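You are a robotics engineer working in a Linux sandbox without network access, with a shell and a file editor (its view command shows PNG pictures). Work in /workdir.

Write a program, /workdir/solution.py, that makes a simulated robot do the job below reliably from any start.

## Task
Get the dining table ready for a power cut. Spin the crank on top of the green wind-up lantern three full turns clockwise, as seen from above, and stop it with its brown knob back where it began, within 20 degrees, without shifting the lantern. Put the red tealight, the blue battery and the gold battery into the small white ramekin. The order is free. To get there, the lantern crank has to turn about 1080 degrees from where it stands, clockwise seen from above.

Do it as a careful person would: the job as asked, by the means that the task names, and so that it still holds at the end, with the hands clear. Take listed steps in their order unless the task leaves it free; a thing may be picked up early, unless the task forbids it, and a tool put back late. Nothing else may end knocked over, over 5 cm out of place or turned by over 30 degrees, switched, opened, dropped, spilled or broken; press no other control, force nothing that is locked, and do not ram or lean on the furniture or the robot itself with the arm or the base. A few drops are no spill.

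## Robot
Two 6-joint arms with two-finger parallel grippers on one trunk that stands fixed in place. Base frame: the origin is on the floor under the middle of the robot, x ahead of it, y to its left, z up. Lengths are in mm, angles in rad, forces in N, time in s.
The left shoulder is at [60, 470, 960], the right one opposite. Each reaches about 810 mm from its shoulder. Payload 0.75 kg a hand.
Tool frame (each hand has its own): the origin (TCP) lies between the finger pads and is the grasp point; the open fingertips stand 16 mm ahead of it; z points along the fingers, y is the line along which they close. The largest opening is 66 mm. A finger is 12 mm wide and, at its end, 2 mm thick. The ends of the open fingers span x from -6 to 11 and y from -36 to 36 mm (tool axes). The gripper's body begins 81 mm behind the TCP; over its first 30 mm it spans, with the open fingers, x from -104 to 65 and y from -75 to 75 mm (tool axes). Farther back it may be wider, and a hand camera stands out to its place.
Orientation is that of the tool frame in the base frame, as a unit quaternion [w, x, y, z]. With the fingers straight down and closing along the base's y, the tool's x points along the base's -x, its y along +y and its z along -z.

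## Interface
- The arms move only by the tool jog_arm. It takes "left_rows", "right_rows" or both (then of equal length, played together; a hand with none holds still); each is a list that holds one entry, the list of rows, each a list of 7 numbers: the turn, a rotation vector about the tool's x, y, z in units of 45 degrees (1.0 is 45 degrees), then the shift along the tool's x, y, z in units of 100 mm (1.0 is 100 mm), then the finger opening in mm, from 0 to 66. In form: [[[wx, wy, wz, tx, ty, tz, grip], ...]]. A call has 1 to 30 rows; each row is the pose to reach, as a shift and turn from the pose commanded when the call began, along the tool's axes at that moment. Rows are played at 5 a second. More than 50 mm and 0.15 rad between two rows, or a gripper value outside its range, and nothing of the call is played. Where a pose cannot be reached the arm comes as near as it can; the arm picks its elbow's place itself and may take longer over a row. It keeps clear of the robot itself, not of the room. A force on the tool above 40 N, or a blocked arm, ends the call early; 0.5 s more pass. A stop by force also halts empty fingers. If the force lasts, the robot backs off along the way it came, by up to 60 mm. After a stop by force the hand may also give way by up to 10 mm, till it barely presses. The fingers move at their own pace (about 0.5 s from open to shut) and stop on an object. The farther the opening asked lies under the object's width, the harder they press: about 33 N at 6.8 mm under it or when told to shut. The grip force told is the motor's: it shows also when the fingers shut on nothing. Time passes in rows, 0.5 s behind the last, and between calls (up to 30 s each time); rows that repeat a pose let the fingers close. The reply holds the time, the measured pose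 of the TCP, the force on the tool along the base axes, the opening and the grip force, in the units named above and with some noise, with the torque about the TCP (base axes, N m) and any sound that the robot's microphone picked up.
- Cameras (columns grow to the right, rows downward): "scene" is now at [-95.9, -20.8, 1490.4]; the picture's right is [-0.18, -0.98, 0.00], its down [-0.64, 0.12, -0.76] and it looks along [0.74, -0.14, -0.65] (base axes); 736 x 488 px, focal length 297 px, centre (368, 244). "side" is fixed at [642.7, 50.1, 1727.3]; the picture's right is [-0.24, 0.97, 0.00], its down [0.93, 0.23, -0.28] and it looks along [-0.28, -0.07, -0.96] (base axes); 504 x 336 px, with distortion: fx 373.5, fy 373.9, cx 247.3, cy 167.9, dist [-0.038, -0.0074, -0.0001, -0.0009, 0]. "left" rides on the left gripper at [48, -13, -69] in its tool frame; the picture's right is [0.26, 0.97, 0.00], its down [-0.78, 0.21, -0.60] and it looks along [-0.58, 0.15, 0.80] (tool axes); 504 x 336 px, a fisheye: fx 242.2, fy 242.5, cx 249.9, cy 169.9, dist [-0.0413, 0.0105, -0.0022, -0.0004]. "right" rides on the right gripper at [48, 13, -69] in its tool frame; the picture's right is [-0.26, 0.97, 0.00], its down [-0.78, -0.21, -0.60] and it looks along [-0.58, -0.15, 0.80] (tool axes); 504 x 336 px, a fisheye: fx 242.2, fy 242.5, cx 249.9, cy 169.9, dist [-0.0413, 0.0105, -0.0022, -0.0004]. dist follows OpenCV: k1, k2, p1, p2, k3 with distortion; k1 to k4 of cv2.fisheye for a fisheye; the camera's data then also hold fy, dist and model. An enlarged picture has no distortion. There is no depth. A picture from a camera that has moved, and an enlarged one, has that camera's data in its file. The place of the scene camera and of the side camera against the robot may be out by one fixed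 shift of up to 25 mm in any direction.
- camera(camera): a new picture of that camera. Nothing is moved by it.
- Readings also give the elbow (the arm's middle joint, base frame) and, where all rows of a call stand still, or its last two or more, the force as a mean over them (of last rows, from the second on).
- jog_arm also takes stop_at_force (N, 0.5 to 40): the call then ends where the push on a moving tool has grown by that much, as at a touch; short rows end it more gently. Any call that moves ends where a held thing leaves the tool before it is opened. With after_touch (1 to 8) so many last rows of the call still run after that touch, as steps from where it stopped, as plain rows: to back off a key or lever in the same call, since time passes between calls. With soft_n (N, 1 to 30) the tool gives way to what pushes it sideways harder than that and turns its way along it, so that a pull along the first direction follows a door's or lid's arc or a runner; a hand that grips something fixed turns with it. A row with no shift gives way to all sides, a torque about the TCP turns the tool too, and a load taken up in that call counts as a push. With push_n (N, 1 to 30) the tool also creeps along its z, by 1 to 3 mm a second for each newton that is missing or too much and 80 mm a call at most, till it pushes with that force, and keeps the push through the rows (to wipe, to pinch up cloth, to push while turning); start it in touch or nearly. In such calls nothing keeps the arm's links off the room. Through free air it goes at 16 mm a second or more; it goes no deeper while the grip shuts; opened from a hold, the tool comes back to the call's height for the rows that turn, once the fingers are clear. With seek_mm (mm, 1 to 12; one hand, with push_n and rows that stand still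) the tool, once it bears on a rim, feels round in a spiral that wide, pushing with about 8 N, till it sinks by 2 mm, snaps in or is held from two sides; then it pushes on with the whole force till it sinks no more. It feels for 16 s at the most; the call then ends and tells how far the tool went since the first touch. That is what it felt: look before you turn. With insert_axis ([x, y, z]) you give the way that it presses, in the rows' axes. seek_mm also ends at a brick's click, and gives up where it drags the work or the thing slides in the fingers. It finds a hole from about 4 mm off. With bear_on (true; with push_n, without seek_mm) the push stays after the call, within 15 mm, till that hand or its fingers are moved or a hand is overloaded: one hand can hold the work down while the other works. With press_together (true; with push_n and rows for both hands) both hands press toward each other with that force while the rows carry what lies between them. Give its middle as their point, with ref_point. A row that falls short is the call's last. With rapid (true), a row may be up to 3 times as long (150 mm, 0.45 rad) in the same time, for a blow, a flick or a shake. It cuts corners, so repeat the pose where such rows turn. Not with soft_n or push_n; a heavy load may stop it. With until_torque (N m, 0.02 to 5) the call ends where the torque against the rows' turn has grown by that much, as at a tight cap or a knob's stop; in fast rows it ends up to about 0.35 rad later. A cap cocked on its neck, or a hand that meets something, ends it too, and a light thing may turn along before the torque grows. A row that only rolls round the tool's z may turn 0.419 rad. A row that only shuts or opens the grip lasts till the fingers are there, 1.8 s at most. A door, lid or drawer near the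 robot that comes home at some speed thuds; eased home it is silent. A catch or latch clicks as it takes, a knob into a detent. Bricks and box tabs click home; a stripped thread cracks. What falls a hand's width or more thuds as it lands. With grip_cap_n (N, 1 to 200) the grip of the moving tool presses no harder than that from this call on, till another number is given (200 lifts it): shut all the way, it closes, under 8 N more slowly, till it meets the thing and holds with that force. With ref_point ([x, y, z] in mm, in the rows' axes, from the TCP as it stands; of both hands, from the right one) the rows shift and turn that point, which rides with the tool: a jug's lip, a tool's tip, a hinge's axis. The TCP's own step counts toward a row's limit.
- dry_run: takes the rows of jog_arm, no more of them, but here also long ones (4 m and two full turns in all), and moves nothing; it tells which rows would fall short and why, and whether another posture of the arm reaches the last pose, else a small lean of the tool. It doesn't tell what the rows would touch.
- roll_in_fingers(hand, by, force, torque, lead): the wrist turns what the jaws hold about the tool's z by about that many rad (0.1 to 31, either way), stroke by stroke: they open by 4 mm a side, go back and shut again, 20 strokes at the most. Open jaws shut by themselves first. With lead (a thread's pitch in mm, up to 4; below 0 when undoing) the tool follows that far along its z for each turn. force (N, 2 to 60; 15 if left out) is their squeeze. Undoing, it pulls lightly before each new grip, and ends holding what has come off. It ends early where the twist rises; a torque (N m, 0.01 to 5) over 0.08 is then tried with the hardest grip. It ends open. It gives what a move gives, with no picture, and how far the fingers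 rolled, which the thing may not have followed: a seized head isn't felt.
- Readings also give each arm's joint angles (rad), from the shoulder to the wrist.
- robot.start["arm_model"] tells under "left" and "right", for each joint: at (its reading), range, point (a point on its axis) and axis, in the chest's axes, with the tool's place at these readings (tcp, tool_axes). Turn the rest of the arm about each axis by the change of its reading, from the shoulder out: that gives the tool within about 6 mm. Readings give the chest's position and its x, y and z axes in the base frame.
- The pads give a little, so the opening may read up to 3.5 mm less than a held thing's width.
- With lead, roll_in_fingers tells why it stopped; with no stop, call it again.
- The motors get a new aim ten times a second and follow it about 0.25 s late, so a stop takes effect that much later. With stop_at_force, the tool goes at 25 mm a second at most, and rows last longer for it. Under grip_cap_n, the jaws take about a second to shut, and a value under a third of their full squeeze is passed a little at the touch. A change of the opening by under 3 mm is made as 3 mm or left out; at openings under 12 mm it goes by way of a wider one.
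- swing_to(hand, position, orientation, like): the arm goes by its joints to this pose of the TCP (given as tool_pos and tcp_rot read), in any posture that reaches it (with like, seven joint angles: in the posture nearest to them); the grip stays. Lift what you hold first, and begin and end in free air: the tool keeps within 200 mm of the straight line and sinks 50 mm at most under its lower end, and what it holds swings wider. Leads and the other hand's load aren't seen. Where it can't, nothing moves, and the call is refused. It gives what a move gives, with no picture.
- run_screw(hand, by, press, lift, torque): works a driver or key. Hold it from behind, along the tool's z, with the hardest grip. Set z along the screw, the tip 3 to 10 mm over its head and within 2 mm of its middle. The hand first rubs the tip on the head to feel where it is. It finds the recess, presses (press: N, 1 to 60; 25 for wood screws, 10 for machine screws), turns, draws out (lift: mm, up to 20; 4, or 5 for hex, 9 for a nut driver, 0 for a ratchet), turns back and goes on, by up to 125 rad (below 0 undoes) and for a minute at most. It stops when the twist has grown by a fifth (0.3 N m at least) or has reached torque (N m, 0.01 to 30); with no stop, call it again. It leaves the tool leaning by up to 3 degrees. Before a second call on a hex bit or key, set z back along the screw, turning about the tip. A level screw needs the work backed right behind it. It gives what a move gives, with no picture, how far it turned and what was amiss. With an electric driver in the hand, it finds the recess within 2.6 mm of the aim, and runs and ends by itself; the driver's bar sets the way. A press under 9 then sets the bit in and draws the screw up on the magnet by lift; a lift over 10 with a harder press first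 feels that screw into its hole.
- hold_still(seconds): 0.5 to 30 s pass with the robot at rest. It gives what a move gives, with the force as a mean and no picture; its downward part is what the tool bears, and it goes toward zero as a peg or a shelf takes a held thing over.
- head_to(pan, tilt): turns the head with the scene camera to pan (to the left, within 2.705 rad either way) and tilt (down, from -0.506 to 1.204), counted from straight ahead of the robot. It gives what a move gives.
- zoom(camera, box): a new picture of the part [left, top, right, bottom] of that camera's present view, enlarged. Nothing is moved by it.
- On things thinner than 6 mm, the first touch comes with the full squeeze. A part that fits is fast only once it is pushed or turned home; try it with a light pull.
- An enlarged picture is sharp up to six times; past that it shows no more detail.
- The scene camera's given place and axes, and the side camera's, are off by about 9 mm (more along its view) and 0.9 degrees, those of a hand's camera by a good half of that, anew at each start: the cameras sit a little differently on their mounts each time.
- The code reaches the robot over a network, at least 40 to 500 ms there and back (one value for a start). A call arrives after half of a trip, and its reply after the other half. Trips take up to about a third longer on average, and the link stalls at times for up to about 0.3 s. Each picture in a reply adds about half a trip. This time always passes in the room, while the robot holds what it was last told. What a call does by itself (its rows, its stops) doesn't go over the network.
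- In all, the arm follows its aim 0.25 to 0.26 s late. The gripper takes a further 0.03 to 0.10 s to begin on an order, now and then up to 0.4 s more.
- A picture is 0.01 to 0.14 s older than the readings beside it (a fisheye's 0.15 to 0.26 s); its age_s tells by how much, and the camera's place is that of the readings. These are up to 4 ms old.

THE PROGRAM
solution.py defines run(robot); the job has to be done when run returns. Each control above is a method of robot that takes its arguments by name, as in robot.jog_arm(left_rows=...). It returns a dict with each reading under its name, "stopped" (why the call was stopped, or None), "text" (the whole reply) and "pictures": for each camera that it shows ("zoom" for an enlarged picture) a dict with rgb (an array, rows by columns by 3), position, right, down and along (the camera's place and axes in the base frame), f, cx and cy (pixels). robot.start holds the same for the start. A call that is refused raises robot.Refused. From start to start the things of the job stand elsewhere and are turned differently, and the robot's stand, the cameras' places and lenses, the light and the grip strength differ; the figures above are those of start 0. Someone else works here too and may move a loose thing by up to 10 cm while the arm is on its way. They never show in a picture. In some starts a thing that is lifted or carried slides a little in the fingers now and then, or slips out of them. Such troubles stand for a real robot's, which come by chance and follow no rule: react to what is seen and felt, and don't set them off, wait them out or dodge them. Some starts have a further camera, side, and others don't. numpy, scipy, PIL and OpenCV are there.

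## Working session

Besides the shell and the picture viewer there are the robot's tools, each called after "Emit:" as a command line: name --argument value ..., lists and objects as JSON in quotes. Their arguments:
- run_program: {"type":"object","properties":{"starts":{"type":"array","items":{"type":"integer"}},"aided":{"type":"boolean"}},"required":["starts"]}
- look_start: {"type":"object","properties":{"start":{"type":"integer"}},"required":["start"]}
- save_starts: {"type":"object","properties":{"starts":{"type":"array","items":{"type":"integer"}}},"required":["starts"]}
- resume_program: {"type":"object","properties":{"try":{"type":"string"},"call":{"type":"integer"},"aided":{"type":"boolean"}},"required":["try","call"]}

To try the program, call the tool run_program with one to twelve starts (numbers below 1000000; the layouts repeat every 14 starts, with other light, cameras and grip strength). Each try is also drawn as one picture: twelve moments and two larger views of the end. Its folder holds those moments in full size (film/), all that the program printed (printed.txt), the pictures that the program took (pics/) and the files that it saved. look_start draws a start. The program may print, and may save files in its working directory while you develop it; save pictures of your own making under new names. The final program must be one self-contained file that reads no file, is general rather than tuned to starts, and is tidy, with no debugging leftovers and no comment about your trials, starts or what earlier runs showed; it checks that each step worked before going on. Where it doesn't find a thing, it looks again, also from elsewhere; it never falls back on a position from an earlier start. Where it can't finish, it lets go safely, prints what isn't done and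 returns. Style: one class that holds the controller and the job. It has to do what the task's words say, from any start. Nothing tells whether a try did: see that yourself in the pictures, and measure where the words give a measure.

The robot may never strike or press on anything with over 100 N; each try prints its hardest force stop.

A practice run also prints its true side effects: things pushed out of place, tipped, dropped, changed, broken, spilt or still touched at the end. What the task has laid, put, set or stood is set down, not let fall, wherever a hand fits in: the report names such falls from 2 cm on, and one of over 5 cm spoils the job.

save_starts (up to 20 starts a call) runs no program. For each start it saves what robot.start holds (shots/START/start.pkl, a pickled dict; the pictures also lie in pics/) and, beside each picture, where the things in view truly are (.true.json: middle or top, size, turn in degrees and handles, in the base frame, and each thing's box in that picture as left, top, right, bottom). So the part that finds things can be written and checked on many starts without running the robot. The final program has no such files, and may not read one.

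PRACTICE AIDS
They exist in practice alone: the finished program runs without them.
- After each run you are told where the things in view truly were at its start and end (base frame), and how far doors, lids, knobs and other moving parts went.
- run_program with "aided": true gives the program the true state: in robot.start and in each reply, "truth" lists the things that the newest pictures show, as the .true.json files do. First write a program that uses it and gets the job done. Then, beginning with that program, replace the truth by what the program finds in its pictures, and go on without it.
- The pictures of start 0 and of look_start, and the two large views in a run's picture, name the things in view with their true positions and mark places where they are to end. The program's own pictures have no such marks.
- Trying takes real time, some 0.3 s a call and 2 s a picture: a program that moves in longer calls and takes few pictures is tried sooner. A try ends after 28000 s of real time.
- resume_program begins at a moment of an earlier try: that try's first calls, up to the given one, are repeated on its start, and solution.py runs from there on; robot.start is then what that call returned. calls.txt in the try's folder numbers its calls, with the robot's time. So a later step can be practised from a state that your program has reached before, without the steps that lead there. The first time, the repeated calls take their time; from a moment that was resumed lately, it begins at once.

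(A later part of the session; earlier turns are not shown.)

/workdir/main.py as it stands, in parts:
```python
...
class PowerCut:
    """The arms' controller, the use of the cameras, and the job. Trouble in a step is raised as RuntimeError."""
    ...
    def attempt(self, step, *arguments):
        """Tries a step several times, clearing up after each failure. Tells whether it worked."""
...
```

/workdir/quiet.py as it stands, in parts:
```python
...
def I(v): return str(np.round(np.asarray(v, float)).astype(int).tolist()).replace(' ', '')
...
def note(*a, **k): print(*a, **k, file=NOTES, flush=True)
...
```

```bash
cd /workdir; head -42 runs/049_start700606/notes.txt | cut -c1-125; grep -c . runs/049_start700606/notes.txt;  tail -4 runs/049_start700606/notes.txt
```

```text
table [761,760,762] [-2,3] [-1,-1] [-3,3]
blue r n2 [-20,0] td1 F[12,5,10] w13 rel [-6,10,11] [-19,14] in [-8,9,0,-152]
gold l n2 [-5,4] td0 F[-24,8,3] w13 rel [7,-11,11] [0,14] in [-6,9,0,-153] [7,-14,0,389]
red  l n2 [-15,0] td-0 F[-1,-1,8] w36 rel [5,-5,23] [-15,0] in [-6,11,0,207] [7,-14,0,389] [2,-4,22,-13]

side 1 x [646,25,907]
0 ph276 lan [0,0,0] -135.0 miss [-1,1,1] z957 F [-24,5,4]
ph286 lan [0,0,1] -135.0 miss [0,0,1] z957 F [-11,3,3]
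ph310 lan [0,0,0] -135.0 miss [0,-1,0] z955 F [30,-8,-7]
ph332 lan [0,0,1] -135.0 miss [-1,-3,-2] z954 F [22,-3,-9]
ph357 lan [0,0,0] -135.0 miss [-1,-3,1] z958 F [-13,-1,9]
ph 20 lan [0,0,0] -135.0 miss [-1,-4,1] z954 F [-20,-7,4]
ph 45 lan [0,0,0] -135.0 miss [0,-3,0] z951 F [32,8,-8]
ph 70 lan [0,0,1] -135.0 miss [0,-1,0] z950 F [23,7,-8]
ph 91 lan [1,1,1] -135.0 miss [0,-1,1] z950 F [29,9,-8]
ph 95 lan [1,1,0] -135.0 miss [-1,0,-1] z949 F [30,7,-6]
ph 95 lan [1,1,0] -135.0 miss [0,1,-1] z950 F [23,4,-9]

side -1 x [646,25,907]
179 ph 95 lan [1,1,0] -135.0 miss [0,0,-1] z958 F [14,1,-16]
ph 95 lan [1,1,0] -135.0 miss [0,0,0] z958 F [-19,2,6]
ph 95 lan [1,1,0] -135.0 miss [0,1,1] z957 F [-24,4,4]
ph115 lan [1,1,0] -135.0 miss [0,-1,11] z967 F [24,-5,-4]
ph141 lan [1,1,1] -135.0 miss [0,1,9] z964 F [-5,1,-5]
ph164 lan [1,1,0] -135.0 miss [1,0,1] z955 F [-1,0,2]
ph186 lan [1,1,0] -135.0 miss [-1,2,-4] z949 F [10,0,-14]
ph206 lan [0,0,0] -135.0 miss [0,2,1] z953 F [-20,0,8]
ph225 lan [0,0,1] -135.0 miss [1,5,-2] z950 F [21,1,-14]
ph254 lan [0,0,1] -135.0 miss [1,0,1] z952 F [-26,-2,4]
ph284 lan [0,0,1] -135.0 miss [-1,-1,-1] z948 F [33,3,-7]
ph289 lan [0,0,0] -135.0 miss [1,2,0] z950 F [28,4,-7]
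ph289 lan [0,0,0] -135.0 miss [0,2,-1] z950 F [24,2,-9]
ph289 lan [0,0,0] -135.0 miss [0,2,-1] z951 F [19,0,-11]

side 1 x [646,26,907]
370 ph289 lan [0,0,0] -135.0 miss [-1,1,2] z960 F [-12,2,10]
ph289 lan [0,0,0] -135.0 miss [-1,1,1] z958 F [-20,3,6]
ph289 lan [0,0,0] -135.0 miss [-1,1,-1] z955 F [-27,7,5]
ph310 lan [0,0,1] -135.0 miss [-1,2,-4] z951 F [32,-8,-7]
ph330 lan [0,0,1] -135.0 miss [0,-3,-2] z955 F [24,-5,-7]
ph354 lan [0,0,0] -135.0 miss [0,-5,0] z957 F [-12,-2,9]
ph 20 lan [0,0,0] -135.0 miss [0,-4,1] z955 F [-21,-6,4]
88
ph282 lan [0,0,0] -136.0 miss [2,1,0] z950 F [28,4,-8]
ph282 lan [0,0,0] -136.0 miss [1,2,0] z951 F [24,2,-8]
ph282 lan [0,0,0] -136.0 miss [0,2,-1] z951 F [19,1,-12]
(1086)
```

```bash
cd /workdir; cat > windonly.py <<'E'

class Dev2(Dev):
    def truth(self):
        r = self.robot.camera(camera='scene')['truth']; T = {t['name']: t for t in (r['things'] if isinstance(r, dict) else r)}
        c = T.get('lantern crank'); return None if c is None else np.array([*c['pivot'][:2], T.get('wind-up lantern', {}).get('yaw', np.nan)])
    def stroke(self, hand, x, side, rest, end):
        if not hasattr(self, 'p0'): self.p0 = self.truth(); note('x', I(x[:3]), 'off', I(np.degrees(self.offset[hand])), end=' ')
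        r = PowerCut.stroke(self, hand, x, side, rest, end); t = self.truth()
        note('+-'[side < 0] + ('?' if t is None or self.p0 is None else I(np.nan_to_num(t - self.p0))), end=' '); return r
    def run(self):
        if self.attempt(self.prepare): self.attempt(self.wind)
def run(robot):
    Dev2(robot).run()
E
cat main.py quiet.py windonly.py > solution.py
```

```text
(no output)
```

Emit:
run_program --starts '[700606,900004,900018,900032,900046,900060,900074,900088,900102,900116]' --aided true

```text
start 700606: the program ran to its end; ended at 210 s after 106 calls; force stops 0; side effects: none; picture: runs/050_start700606/film.png
truly, at the start (base frame, mm): lantern crank middle [622.0, -1.0, 944.0], turned to 0.0 degrees (shut 0.0, open 360.0); tealight middle [552.0, 134.0, 767.0], turned 58.0 degrees; ramekin top [474.0, 21.0, 764.0], turned -135.0 degrees; rechargeable battery middle [538.0, -98.0, 767.0], turned -96.0 degrees; rechargeable battery middle [595.0, 263.0, 767.0], turned 80.0 degrees; ramekin middle [474.0, 21.0, 783.0], turned -135.0 degrees; wind-up lantern middle [643.0, 21.0, 835.0], turned -135.0 degrees
truly, at the end (base frame, mm): lantern crank middle [619.0, -5.0, 944.0], turned to 1071.3 degrees (shut 0.0, open 360.0); tealight middle [552.0, 134.0, 767.0], turned 58.0 degrees; ramekin top [474.0, 21.0, 764.0], turned -135.0 degrees; rechargeable battery middle [538.0, -98.0, 767.0], turned -96.0 degrees; rechargeable battery middle [595.0, 263.0, 767.0], turned 80.0 degrees
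truly, parts that move: lantern crank turns from 0 (shut) to 360 (open) degrees: 0 at the start, 0 to 1071.3 on the way, 1071.3 at the end; wallet flap turns from 0 (shut) to 175 (open) degrees: -0 at the start, -0 to -0 on the way, -0 at the end; salt mill top turns from 0 (shut) to 360 (open) degrees: 0 at the start, 0 to 0 on the way, 0 at the end

start 900004: the program ran to its end; ended at 195 s after 99 calls; force stops 0; side effects: none; picture: runs/050_start900004/film.png
truly, at the start (base frame, mm): lantern crank middle [586.0, -107.0, 944.0], turned to 0.0 degrees (shut 0.0, open 360.0); tealight middle [647.0, 199.0, 767.0], turned 102.0 degrees; ramekin top [438.0, -85.0, 764.0], turned -135.0 degrees; rechargeable battery middle [531.0, -230.0, 767.0], turned 134.0 degrees; rechargeable battery middle [555.0, 153.0, 767.0], turned 115.0 degrees; ramekin middle [438.0, -85.0, 783.0], turned -135.0 degrees
truly, at the end (base frame, mm): lantern crank middle [587.0, -109.0, 944.0], turned to 1075.5 degrees (shut 0.0, open 360.0); tealight middle [647.0, 199.0, 767.0], turned 102.0 degrees; ramekin top [438.0, -85.0, 764.0], turned -135.0 degrees; rechargeable battery middle [531.0, -230.0, 767.0], turned 134.0 degrees; rechargeable battery middle [555.0, 153.0, 767.0], turned 115.0 degrees
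truly, parts that move: lantern crank turns from 0 (shut) to 360 (open) degrees: 0 at the start, 0 to 1075.5 on the way, 1075.5 at the end; wallet flap turns from 0 (shut) to 175 (open) degrees: -0 at the start, -0 to -0 on the way, -0 at the end; salt mill top turns from 0 (shut) to 360 (open) degrees: 0 at the start, 0 to 0 on the way, 0 at the end

start 900018: the program ran to its end; ended at 179 s after 99 calls; force stops 0; side effects: none; picture: runs/050_start900018/film.png
truly, at the start (base frame, mm): lantern crank middle [586.0, -107.0, 944.0], turned to 0.0 degrees (shut 0.0, open 360.0); tealight middle [647.0, 199.0, 767.0], turned 102.0 degrees; ramekin top [438.0, -85.0, 764.0], turned -135.0 degrees; rechargeable battery middle [531.0, -230.0, 767.0], turned 134.0 degrees; rechargeable battery middle [555.0, 153.0, 767.0], turned 115.0 degrees; ramekin middle [438.0, -85.0, 783.0], turned -135.0 degrees; wind-up lantern middle [608.0, -85.0, 835.0], turned -135.0 degrees
truly, at the end (base frame, mm): lantern crank middle [588.0, -109.0, 944.0], turned to 1074.4 degrees (shut 0.0, open 360.0); tealight middle [647.0, 199.0, 767.0], turned 102.0 degrees; ramekin top [438.0, -85.0, 764.0], turned -135.0 degrees; rechargeable battery middle [531.0, -230.0, 767.0], turned 134.0 degrees; rechargeable battery middle [555.0, 153.0, 767.0], turned 115.0 degrees
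truly, parts that move: lantern crank turns from 0 (shut) to 360 (open) degrees: 0 at the start, 0 to 1074.4 on the way, 1074.4 at the end; wallet flap turns from 0 (shut) to 175 (open) degrees: -0 at the start, -0 to -0 on the way, -0 at the end; salt mill top turns from 0 (shut) to 360 (open) degrees: 0 at the start, 0 to 0 on the way, 0 at the end

start 900032: the program ran to its end; ended at 185 s after 103 calls; force stops 0; side effects: none; picture: runs/050_start900032/film.png
truly, at the start (base frame, mm): lantern crank middle [586.0, -107.0, 944.0], turned to 0.0 degrees (shut 0.0, open 360.0); tealight middle [647.0, 199.0, 767.0], turned 102.0 degrees; ramekin top [438.0, -85.0, 764.0], turned -135.0 degrees; rechargeable battery middle [531.0, -230.0, 767.0], turned 134.0 degrees; rechargeable battery middle [555.0, 153.0, 767.0], turned 115.0 degrees; ramekin middle [438.0, -85.0, 783.0], turned -135.0 degrees; wind-up lantern middle [608.0, -85.0, 835.0], turned -135.0 degrees
truly, at the end (base frame, mm): lantern crank middle [587.0, -107.0, 944.0], turned to 1078.8 degrees (shut 0.0, open 360.0); tealight middle [647.0, 199.0, 767.0], turned 102.0 degrees; ramekin top [438.0, -85.0, 764.0], turned -135.0 degrees; rechargeable battery middle [531.0, -230.0, 767.0], turned 134.0 degrees; rechargeable battery middle [555.0, 153.0, 767.0], turned 115.0 degrees
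truly, parts that move: lantern crank turns from 0 (shut) to 360 (open) degrees: 0 at the start, 0 to 1078.8 on the way, 1078.8 at the end; wallet flap turns from 0 (shut) to 175 (open) degrees: -0 at the start, -0 to -0 on the way, -0 at the end; salt mill top turns from 0 (shut) to 360 (open) degrees: 0 at the start, 0 to 0 on the way, 0 at the end

start 900046: the program ran to its end; ended at 177 s after 99 calls; force stops 0; side effects: none; picture: runs/050_start900046/film.png
truly, at the start (base frame, mm): lantern crank middle [586.0, -107.0, 944.0], turned to 0.0 degrees (shut 0.0, open 360.0); tealight middle [647.0, 199.0, 767.0], turned 102.0 degrees; ramekin top [438.0, -85.0, 764.0], turned -135.0 degrees; rechargeable battery middle [531.0, -230.0, 767.0], turned 134.0 degrees; rechargeable battery middle [555.0, 153.0, 767.0], turned 115.0 degrees; ramekin middle [438.0, -85.0, 783.0], turned -135.0 degrees; wind-up lantern middle [608.0, -85.0, 835.0], turned -135.0 degrees
truly, at the end (base frame, mm): lantern crank middle [588.0, -109.0, 944.0], turned to 1075.0 degrees (shut 0.0, open 360.0); tealight middle [647.0, 199.0, 767.0], turned 102.0 degrees; ramekin top [438.0, -85.0, 764.0], turned -135.0 degrees; rechargeable battery middle [531.0, -230.0, 767.0], turned 134.0 degrees; rechargeable battery middle [555.0, 153.0, 767.0], turned 115.0 degrees
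truly, parts that move: lantern crank turns from 0 (shut) to 360 (open) degrees: 0 at the start, 0 to 1075 on the way, 1075 at the end; lunch bag flap turns from 0 (shut) to 140 (open) degrees: -0 at the start, -0 to -0 on the way, -0 at the end; wallet flap turns from 0 (shut) to 175 (open) degrees: -0 at the start, -0 to -0 on the way, -0 at the end; salt mill top turns from 0 (shut) to 360 (open) degrees: 0 at the start, 0 to 0 on the way, 0 at the end

start 900060: the program ran to its end; ended at 182 s after 99 calls; force stops 0; side effects: none; picture: runs/050_start900060/film.png
truly, at the start (base frame, mm): lantern crank middle [586.0, -107.0, 944.0], turned to 0.0 degrees (shut 0.0, open 360.0); tealight middle [647.0, 199.0, 767.0], turned 102.0 degrees; ramekin top [438.0, -85.0, 764.0], turned -135.0 degrees; rechargeable battery middle [531.0, -230.0, 767.0], turned 134.0 degrees; rechargeable battery middle [555.0, 153.0, 767.0], turned 115.0 degrees; ramekin middle [438.0, -85.0, 783.0], turned -135.0 degrees; wind-up lantern middle [608.0, -85.0, 835.0], turned -135.0 degrees
truly, at the end (base frame, mm): lantern crank middle [589.0, -110.0, 944.0], turned to 1072.3 degrees (shut 0.0, open 360.0); tealight middle [647.0, 199.0, 767.0], turned 102.0 degrees; ramekin top [438.0, -85.0, 764.0], turned -135.0 degrees; rechargeable battery middle [531.0, -230.0, 767.0], turned 134.0 degrees; rechargeable battery middle [555.0, 153.0, 767.0], turned 115.0 degrees
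truly, parts that move: lantern crank turns from 0 (shut) to 360 (open) degrees: 0 at the start, 0 to 1072.3 on the way, 1072.3 at the end; lunch bag flap turns from 0 (shut) to 140 (open) degrees: -0 at the start, -0 to -0 on the way, -0 at the end; wallet flap turns from 0 (shut) to 175 (open) degrees: -0 at the start, -0 to -0 on the way, -0 at the end; salt mill top turns from 0 (shut) to 360 (open) degrees: 0 at the start, 0 to 0 on the way, 0 at the end

start 900074: the program ran to its end; ended at 188 s after 99 calls; force stops 0; side effects: none; picture: runs/050_start900074/film.png
truly, at the start (base frame, mm): lantern crank middle [586.0, -107.0, 944.0], turned to 0.0 degrees (shut 0.0, open 360.0); tealight middle [647.0, 199.0, 767.0], turned 102.0 degrees; ramekin top [438.0, -85.0, 764.0], turned -135.0 degrees; rechargeable battery middle [531.0, -230.0, 767.0], turned 134.0 degrees; rechargeable battery middle [555.0, 153.0, 767.0], turned 115.0 degrees; ramekin middle [438.0, -85.0, 783.0], turned -135.0 degrees; wind-up lantern middle [608.0, -85.0, 835.0], turned -135.0 degrees
truly, at the end (base frame, mm): lantern crank middle [588.0, -109.0, 944.0], turned to 1073.7 degrees (shut 0.0, open 360.0); tealight middle [647.0, 199.0, 767.0], turned 102.0 degrees; ramekin top [438.0, -85.0, 764.0], turned -135.0 degrees; rechargeable battery middle [531.0, -230.0, 767.0], turned 134.0 degrees; rechargeable battery middle [555.0, 153.0, 767.0], turned 115.0 degrees
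truly, parts that move: lantern crank turns from 0 (shut) to 360 (open) degrees: 0 at the start, 0 to 1073.7 on the way, 1073.7 at the end; wallet flap turns from 0 (shut) to 175 (open) degrees: -0 at the start, -0 to -0 on the way, -0 at the end; salt mill top turns from 0 (shut) to 360 (open) degrees: 0 at the start, 0 to 0 on the way, 0 at the end

start 900088: the program ran to its end; ended at 208 s after 103 calls; force stops 0; side effects: none; picture: runs/050_start900088/film.png
truly, at the start (base frame, mm): lantern crank middle [586.0, -107.0, 944.0], turned to 0.0 degrees (shut 0.0, open 360.0); tealight middle [647.0, 199.0, 767.0], turned 102.0 degrees; ramekin top [438.0, -85.0, 764.0], turned -135.0 degrees; rechargeable battery middle [531.0, -230.0, 767.0], turned 134.0 degrees; rechargeable battery middle [555.0, 154.0, 767.0], turned 115.0 degrees; ramekin middle [438.0, -85.0, 783.0], turned -135.0 degrees
truly, at the end (base frame, mm): lantern crank middle [586.0, -107.0, 944.0], turned to 1079.0 degrees (shut 0.0, open 360.0); tealight middle [647.0, 199.0, 767.0], turned 102.0 degrees; ramekin top [438.0, -85.0, 764.0], turned -135.0 degrees; rechargeable battery middle [531.0, -230.0, 767.0], turned 134.0 degrees; rechargeable battery middle [555.0, 154.0, 767.0], turned 115.0 degrees
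truly, parts that move: lantern crank turns from 0 (shut) to 360 (open) degrees: 0 at the start, 0 to 1079 on the way, 1079 at the end; lunch bag flap turns from 0 (shut) to 140 (open) degrees: -0 at the start, -0 to -0 on the way, -0 at the end; wallet flap turns from 0 (shut) to 175 (open) degrees: -0 at the start, -0 to -0 on the way, -0 at the end; salt mill top turns from 0 (shut) to 360 (open) degrees: 0 at the start, 0 to 0 on the way, 0 at the end

start 900102: the program ran to its end; ended at 182 s after 99 calls; force stops 0; side effects: none; picture: runs/050_start900102/film.png
truly, at the start (base frame, mm): lantern crank middle [586.0, -107.0, 944.0], turned to 0.0 degrees (shut 0.0, open 360.0); tealight middle [647.0, 199.0, 767.0], turned 102.0 degrees; ramekin top [438.0, -85.0, 764.0], turned -135.0 degrees; rechargeable battery middle [531.0, -230.0, 767.0], turned 134.0 degrees; rechargeable battery middle [555.0, 153.0, 767.0], turned 115.0 degrees; ramekin middle [438.0, -85.0, 783.0], turned -135.0 degrees; wind-up lantern middle [608.0, -85.0, 835.0], turned -135.0 degrees
truly, at the end (base frame, mm): lantern crank middle [589.0, -110.0, 944.0], turned to 1072.6 degrees (shut 0.0, open 360.0); tealight middle [647.0, 199.0, 767.0], turned 102.0 degrees; ramekin top [438.0, -85.0, 764.0], turned -135.0 degrees; rechargeable battery middle [531.0, -230.0, 767.0], turned 134.0 degrees; rechargeable battery middle [555.0, 153.0, 767.0], turned 115.0 degrees
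truly, parts that move: lantern crank turns from 0 (shut) to 360 (open) degrees: 0 at the start, 0 to 1072.6 on the way, 1072.6 at the end; wallet flap turns from 0 (shut) to 175 (open) degrees: -0 at the start, -0 to -0 on the way, -0 at the end; salt mill top turns from 0 (shut) to 360 (open) degrees: 0 at the start, 0 to 0 on the way, 0 at the end

start 900116: the program ran to its end; ended at 193 s after 99 calls; force stops 0; side effects: none; picture: runs/050_start900116/film.png
truly, at the start (base frame, mm): lantern crank middle [586.0, -107.0, 944.0], turned to 0.0 degrees (shut 0.0, open 360.0); tealight middle [647.0, 199.0, 767.0], turned 102.0 degrees; ramekin top [438.0, -85.0, 764.0], turned -135.0 degrees; rechargeable battery middle [531.0, -230.0, 767.0], turned 134.0 degrees; rechargeable battery middle [555.0, 153.0, 767.0], turned 115.0 degrees; ramekin middle [438.0, -85.0, 783.0], turned -135.0 degrees; wind-up lantern middle [608.0, -85.0, 835.0], turned -135.0 degrees
truly, at the end (base frame, mm): lantern crank middle [589.0, -109.0, 944.0], turned to 1073.0 degrees (shut 0.0, open 360.0); tealight middle [647.0, 199.0, 767.0], turned 102.0 degrees; ramekin top [438.0, -85.0, 764.0], turned -135.0 degrees; rechargeable battery middle [531.0, -230.0, 767.0], turned 134.0 degrees; rechargeable battery middle [555.0, 153.0, 767.0], turned 115.0 degrees
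truly, parts that move: lantern crank turns from 0 (shut) to 360 (open) degrees: 0 at the start, 0 to 1073 on the way, 1073 at the end; wallet flap turns from 0 (shut) to 175 (open) degrees: -0 at the start, -0 to -0 on the way, -0 at the end; salt mill top turns from 0 (shut) to 360 (open) degrees: 0 at the start, 0 to 0 on the way, 0 at the end
```

```bash
cd /workdir; for d in runs/050_*; do echo ${d#*start} $(tail -n +2 $d/notes.txt); done; python -c "print([n for n in range(910000,910130) if n%14==4])"
```

```text
700606 x [648,23,907] off [0,0,-1,1,2,0] +[0,0,0] -[0,0,-1] +[0,0,-1] -[-1,0,-2] +[-1,0,-2] -[-3,-3,-5] +[-3,-3,-5] +[-3,-3,-5] +[-3,-3,-5] (1077)
900004 x [595,-73,906] off [0,0,0,2,2,0] +[0,0,0] -[0,0,0] +[0,0,-1] -[0,0,-1] +[0,-1,-1] -[0,-1,-1] +[0,-1,-1] (1078)
900018 x [598,-72,904] off [0,0,0,2,2,0] +[0,0,0] -[0,0,0] +[0,0,0] -[0,0,-1] +[0,0,-1] -[0,-1,-1] +[0,-1,-1] (1077)
900032 x [598,-77,905] off [0,0,0,2,2,1] +[0,0,0] -[0,0,0] +[0,0,0] -[0,0,0] +[0,0,0] -[0,0,0] +[0,0,0] +[0,0,0] (1081)
900046 x [595,-77,907] off [0,0,0,2,2,1] +[0,0,0] -[0,0,0] +[0,0,0] -[0,0,0] +[0,0,0] -[0,0,-1] +[0,0,-1] (1077)
900060 x [598,-75,906] off [0,0,0,2,2,1] +[0,0,0] -[0,0,0] +[0,0,0] -[0,0,-1] +[0,0,-1] -[0,-1,-1] +[0,-1,-1] (1075)
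900074 x [595,-77,905] off [0,0,0,2,2,1] +[0,0,0] -[0,0,0] +[0,0,0] -[0,0,0] +[0,0,-1] -[0,0,-1] +[0,0,-1] (1075)
900088 x [598,-76,906] off [0,0,0,2,2,1] +[0,0,0] -[0,0,0] +[0,0,0] -[0,0,0] +[0,0,0] -[0,0,0] +[0,0,0] +[0,0,0] (1081)
900102 x [597,-74,907] off [0,0,0,2,2,1] +[0,0,0] -[0,0,0] +[0,0,0] -[0,0,0] +[0,0,0] -[0,0,-1] +[0,0,-1] (1074)
900116 x [598,-75,906] off [0,0,0,2,2,1] +[0,0,0] -[0,0,0] +[0,0,0] -[0,0,0] +[0,0,0] -[0,0,0] +[0,0,0] (1075)
[910004, 910018, 910032, 910046, 910060, 910074, 910088, 910102, 910116]
```

```bash
cd /workdir; ls; wc -l main.py; cat quiet.py windonly.py windlog.py
```

```text
__pycache__
base.py
core.py
dev.py
drop.py
drop2.py
drop3.py
exp1.py
exp10.py
exp11.py
exp12.py
exp13.py
exp14.py
exp15.py
exp2.py
exp3.py
exp4.py
exp5.py
exp6.py
exp7.py
exp8.py
exp9.py
main.py
mk.sh
pics
quiet.py
runs
see.py
shots
solution.py
start0
tmp
vis.py
windlog.py
windonly.py
1320 main.py


# ======== development hooks
import pickle, time
np.set_printoptions(precision=1, suppress=True, linewidth=200)
LOG = []; _fit = fit; _fit_mark = fit_mark
def I(v): return str(np.round(np.asarray(v, float)).astype(int).tolist()).replace(' ', '')
def fit(pic, parts, x, *a, **k):
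    y, m = _fit(pic, parts, x, *a, **k)
    if LOG[-1]['by'].startswith('look_at_fingers<calib'): LOG[-1]['pic']=dict(LOG[-1]['pic'],rgb=raw(pic))
    LOG[-1]['fits'].append(dict(x0=np.array(x, float), x=y.copy(), m=m, parts=[p for p, _ in parts], cam={k: pic[k] for k in ('position', 'right', 'down', 'along')}, hidden=np.packbits(pic['hidden'])))
    return y, m
def raw(pic): return np.round(pic['rgb'] / pic['gains']).astype(np.uint8)
_fit_rim = fit_rim
def fit_rim(pic, *a):
    y = _fit_rim(pic, *a); F = LOG[-1]['fits']; F[:] = [dict(max(F[1::2], key=lambda f: 2 * f['m'][0, 0] + f['m'][1, 0]), ok=y is not None)]; return y
def fit_mark(pic, name, *a, **k):
    y = _fit_mark(pic, name, *a, **k); LOG[-1]['fits'][-1].update(name=name, ok=y is not None); return y
NOTES = open('notes.txt', 'w')
def note(*a, **k): print(*a, **k, file=NOTES, flush=True)
class Dev(PowerCut):
    def zoom(self, camera, centre, radius):
        import inspect as _i
        pic = super().zoom(camera, centre, radius)
        LOG.append(dict(pic=dict(pic, hidden=None, rgb=raw(pic)), cam=camera, fits=[], by='<'.join(f.function for f in _i.stack()[1:7] if f.function != 'look'), t=self.now['time_s'], truth=self.now.get('truth'),
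                        q=self.posture(camera) if camera in HANDS else None, pose=self.pose(camera) if camera in HANDS else None, width=self.now.get(camera + '_width')))
        return pic
    def prepare(self):
        super().prepare(); note('table', I([self.table, *self.table_for.values()]), *[I(100 * np.log(g[::2])) for g in self.gains.values()])
    def close_in(self, hand, name, x):
        n = len(LOG); y, R = super().close_in(hand, name, x)
        note(name[:4], hand[0], 'n%d' % (len(LOG) - n), I(np.degrees(np.arcsin(R[2, :2]))), end=' '); return y, R
    def let_go(self):
        h = self.held['hand']; p, R = self.pose(h); m = p + R @ self.held['middle'] - self.where['ramekin'][:3]
        note('w%.0f' % self.now[h + '_width'], 'rel', I(m + (0, 0, 32.8)), I(np.degrees(np.arcsin(R[2, :2]))), end=' '); super().let_go()
    def touch_down(self, hand, p, R):
        q = super().touch_down(hand, p, R); note('td%.0f F%s' % ((q - p)[2], I(self.now[hand + '_contact_force'])), end=' '); return q
    def inspect(self, hand, name, x):
        ok = super().inspect(hand, name, x); note('in', *[I(v[[0, 1, 2, 5]] + (0, 0, 32.8, 0)) for v in self.contents.values()]); return ok
    def stroke(self, hand, x, side, rest, end):
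        note(f'{self.knob_goal + 1080 - x[5]:.0f}', end=' '); return super().stroke(hand, x, side, rest, end)
    def wind(self):
        super().wind(); note(f'({self.knob_goal + 1080 - self.knob:.0f})')
def run(robot):
    try: Dev(robot).run()
    finally: pickle.dump(LOG, open('log.pkl', 'wb'))

class Dev2(Dev):
    def truth(self):
        r = self.robot.camera(camera='scene')['truth']; T = {t['name']: t for t in (r['things'] if isinstance(r, dict) else r)}
        c = T.get('lantern crank'); return None if c is None else np.array([*c['pivot'][:2], T.get('wind-up lantern', {}).get('yaw', np.nan)])
    def stroke(self, hand, x, side, rest, end):
        if not hasattr(self, 'p0'): self.p0 = self.truth(); note('x', I(x[:3]), 'off', I(np.degrees(self.offset[hand])), end=' ')
        r = PowerCut.stroke(self, hand, x, side, rest, end); t = self.truth()
        note('+-'[side < 0] + ('?' if t is None or self.p0 is None else I(np.nan_to_num(t - self.p0))), end=' '); return r
    def run(self):
        if self.attempt(self.prepare): self.attempt(self.wind)
def run(robot):
    Dev2(robot).run()

class Dev2(Dev):
    chunk = None
    def stroke(self, hand, x, side, rest, end):
        self.chunk = (side, self.bearing(hand, x), x); note('\nside', side, 'x', I(x[:3]))
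        try: return super().stroke(hand, x, side, rest, end)
        finally: self.chunk = None
    def follow(self, hand, path):
        if not self.chunk: return super().follow(hand, path)
        for k in range(0, len(path), 4):
            super().follow(hand, path[k:k + 4]); q = path[k:k + 4][-1]; F = np.array(self.now[hand + '_contact_force'])
            T = {t['name']: t for t in self.robot.camera(camera='scene')['truth']['things']} if isinstance(self.now.get('truth'), dict) else {t['name']: t for t in self.robot.camera(camera='scene')['truth']}
            c = T.get('lantern crank'); B = rot_z(-np.radians(self.chunk[1])); d = B @ (self.pose(hand)[0] - self.tool_at(hand, q)[0])
            if c is None: note('?'); continue
            v = np.subtract(c['handles'][0], c['pivot']); ph = (self.chunk[1] + 180 - np.degrees(np.arctan2(*(np.subtract(c['centre'], c['pivot']))[1::-1]))) % 360
            self.p0 = getattr(self, 'p0', np.array(c['pivot']))
            note('ph%3.0f' % ph, 'lan', I((B @ (c['pivot'] - self.p0))), T.get('wind-up lantern', {}).get('yaw'), 'miss', I(d), 'z%.0f' % self.pose(hand)[0][2], 'F', I(B @ F))
def run(robot):
    Dev2(robot).run()
```

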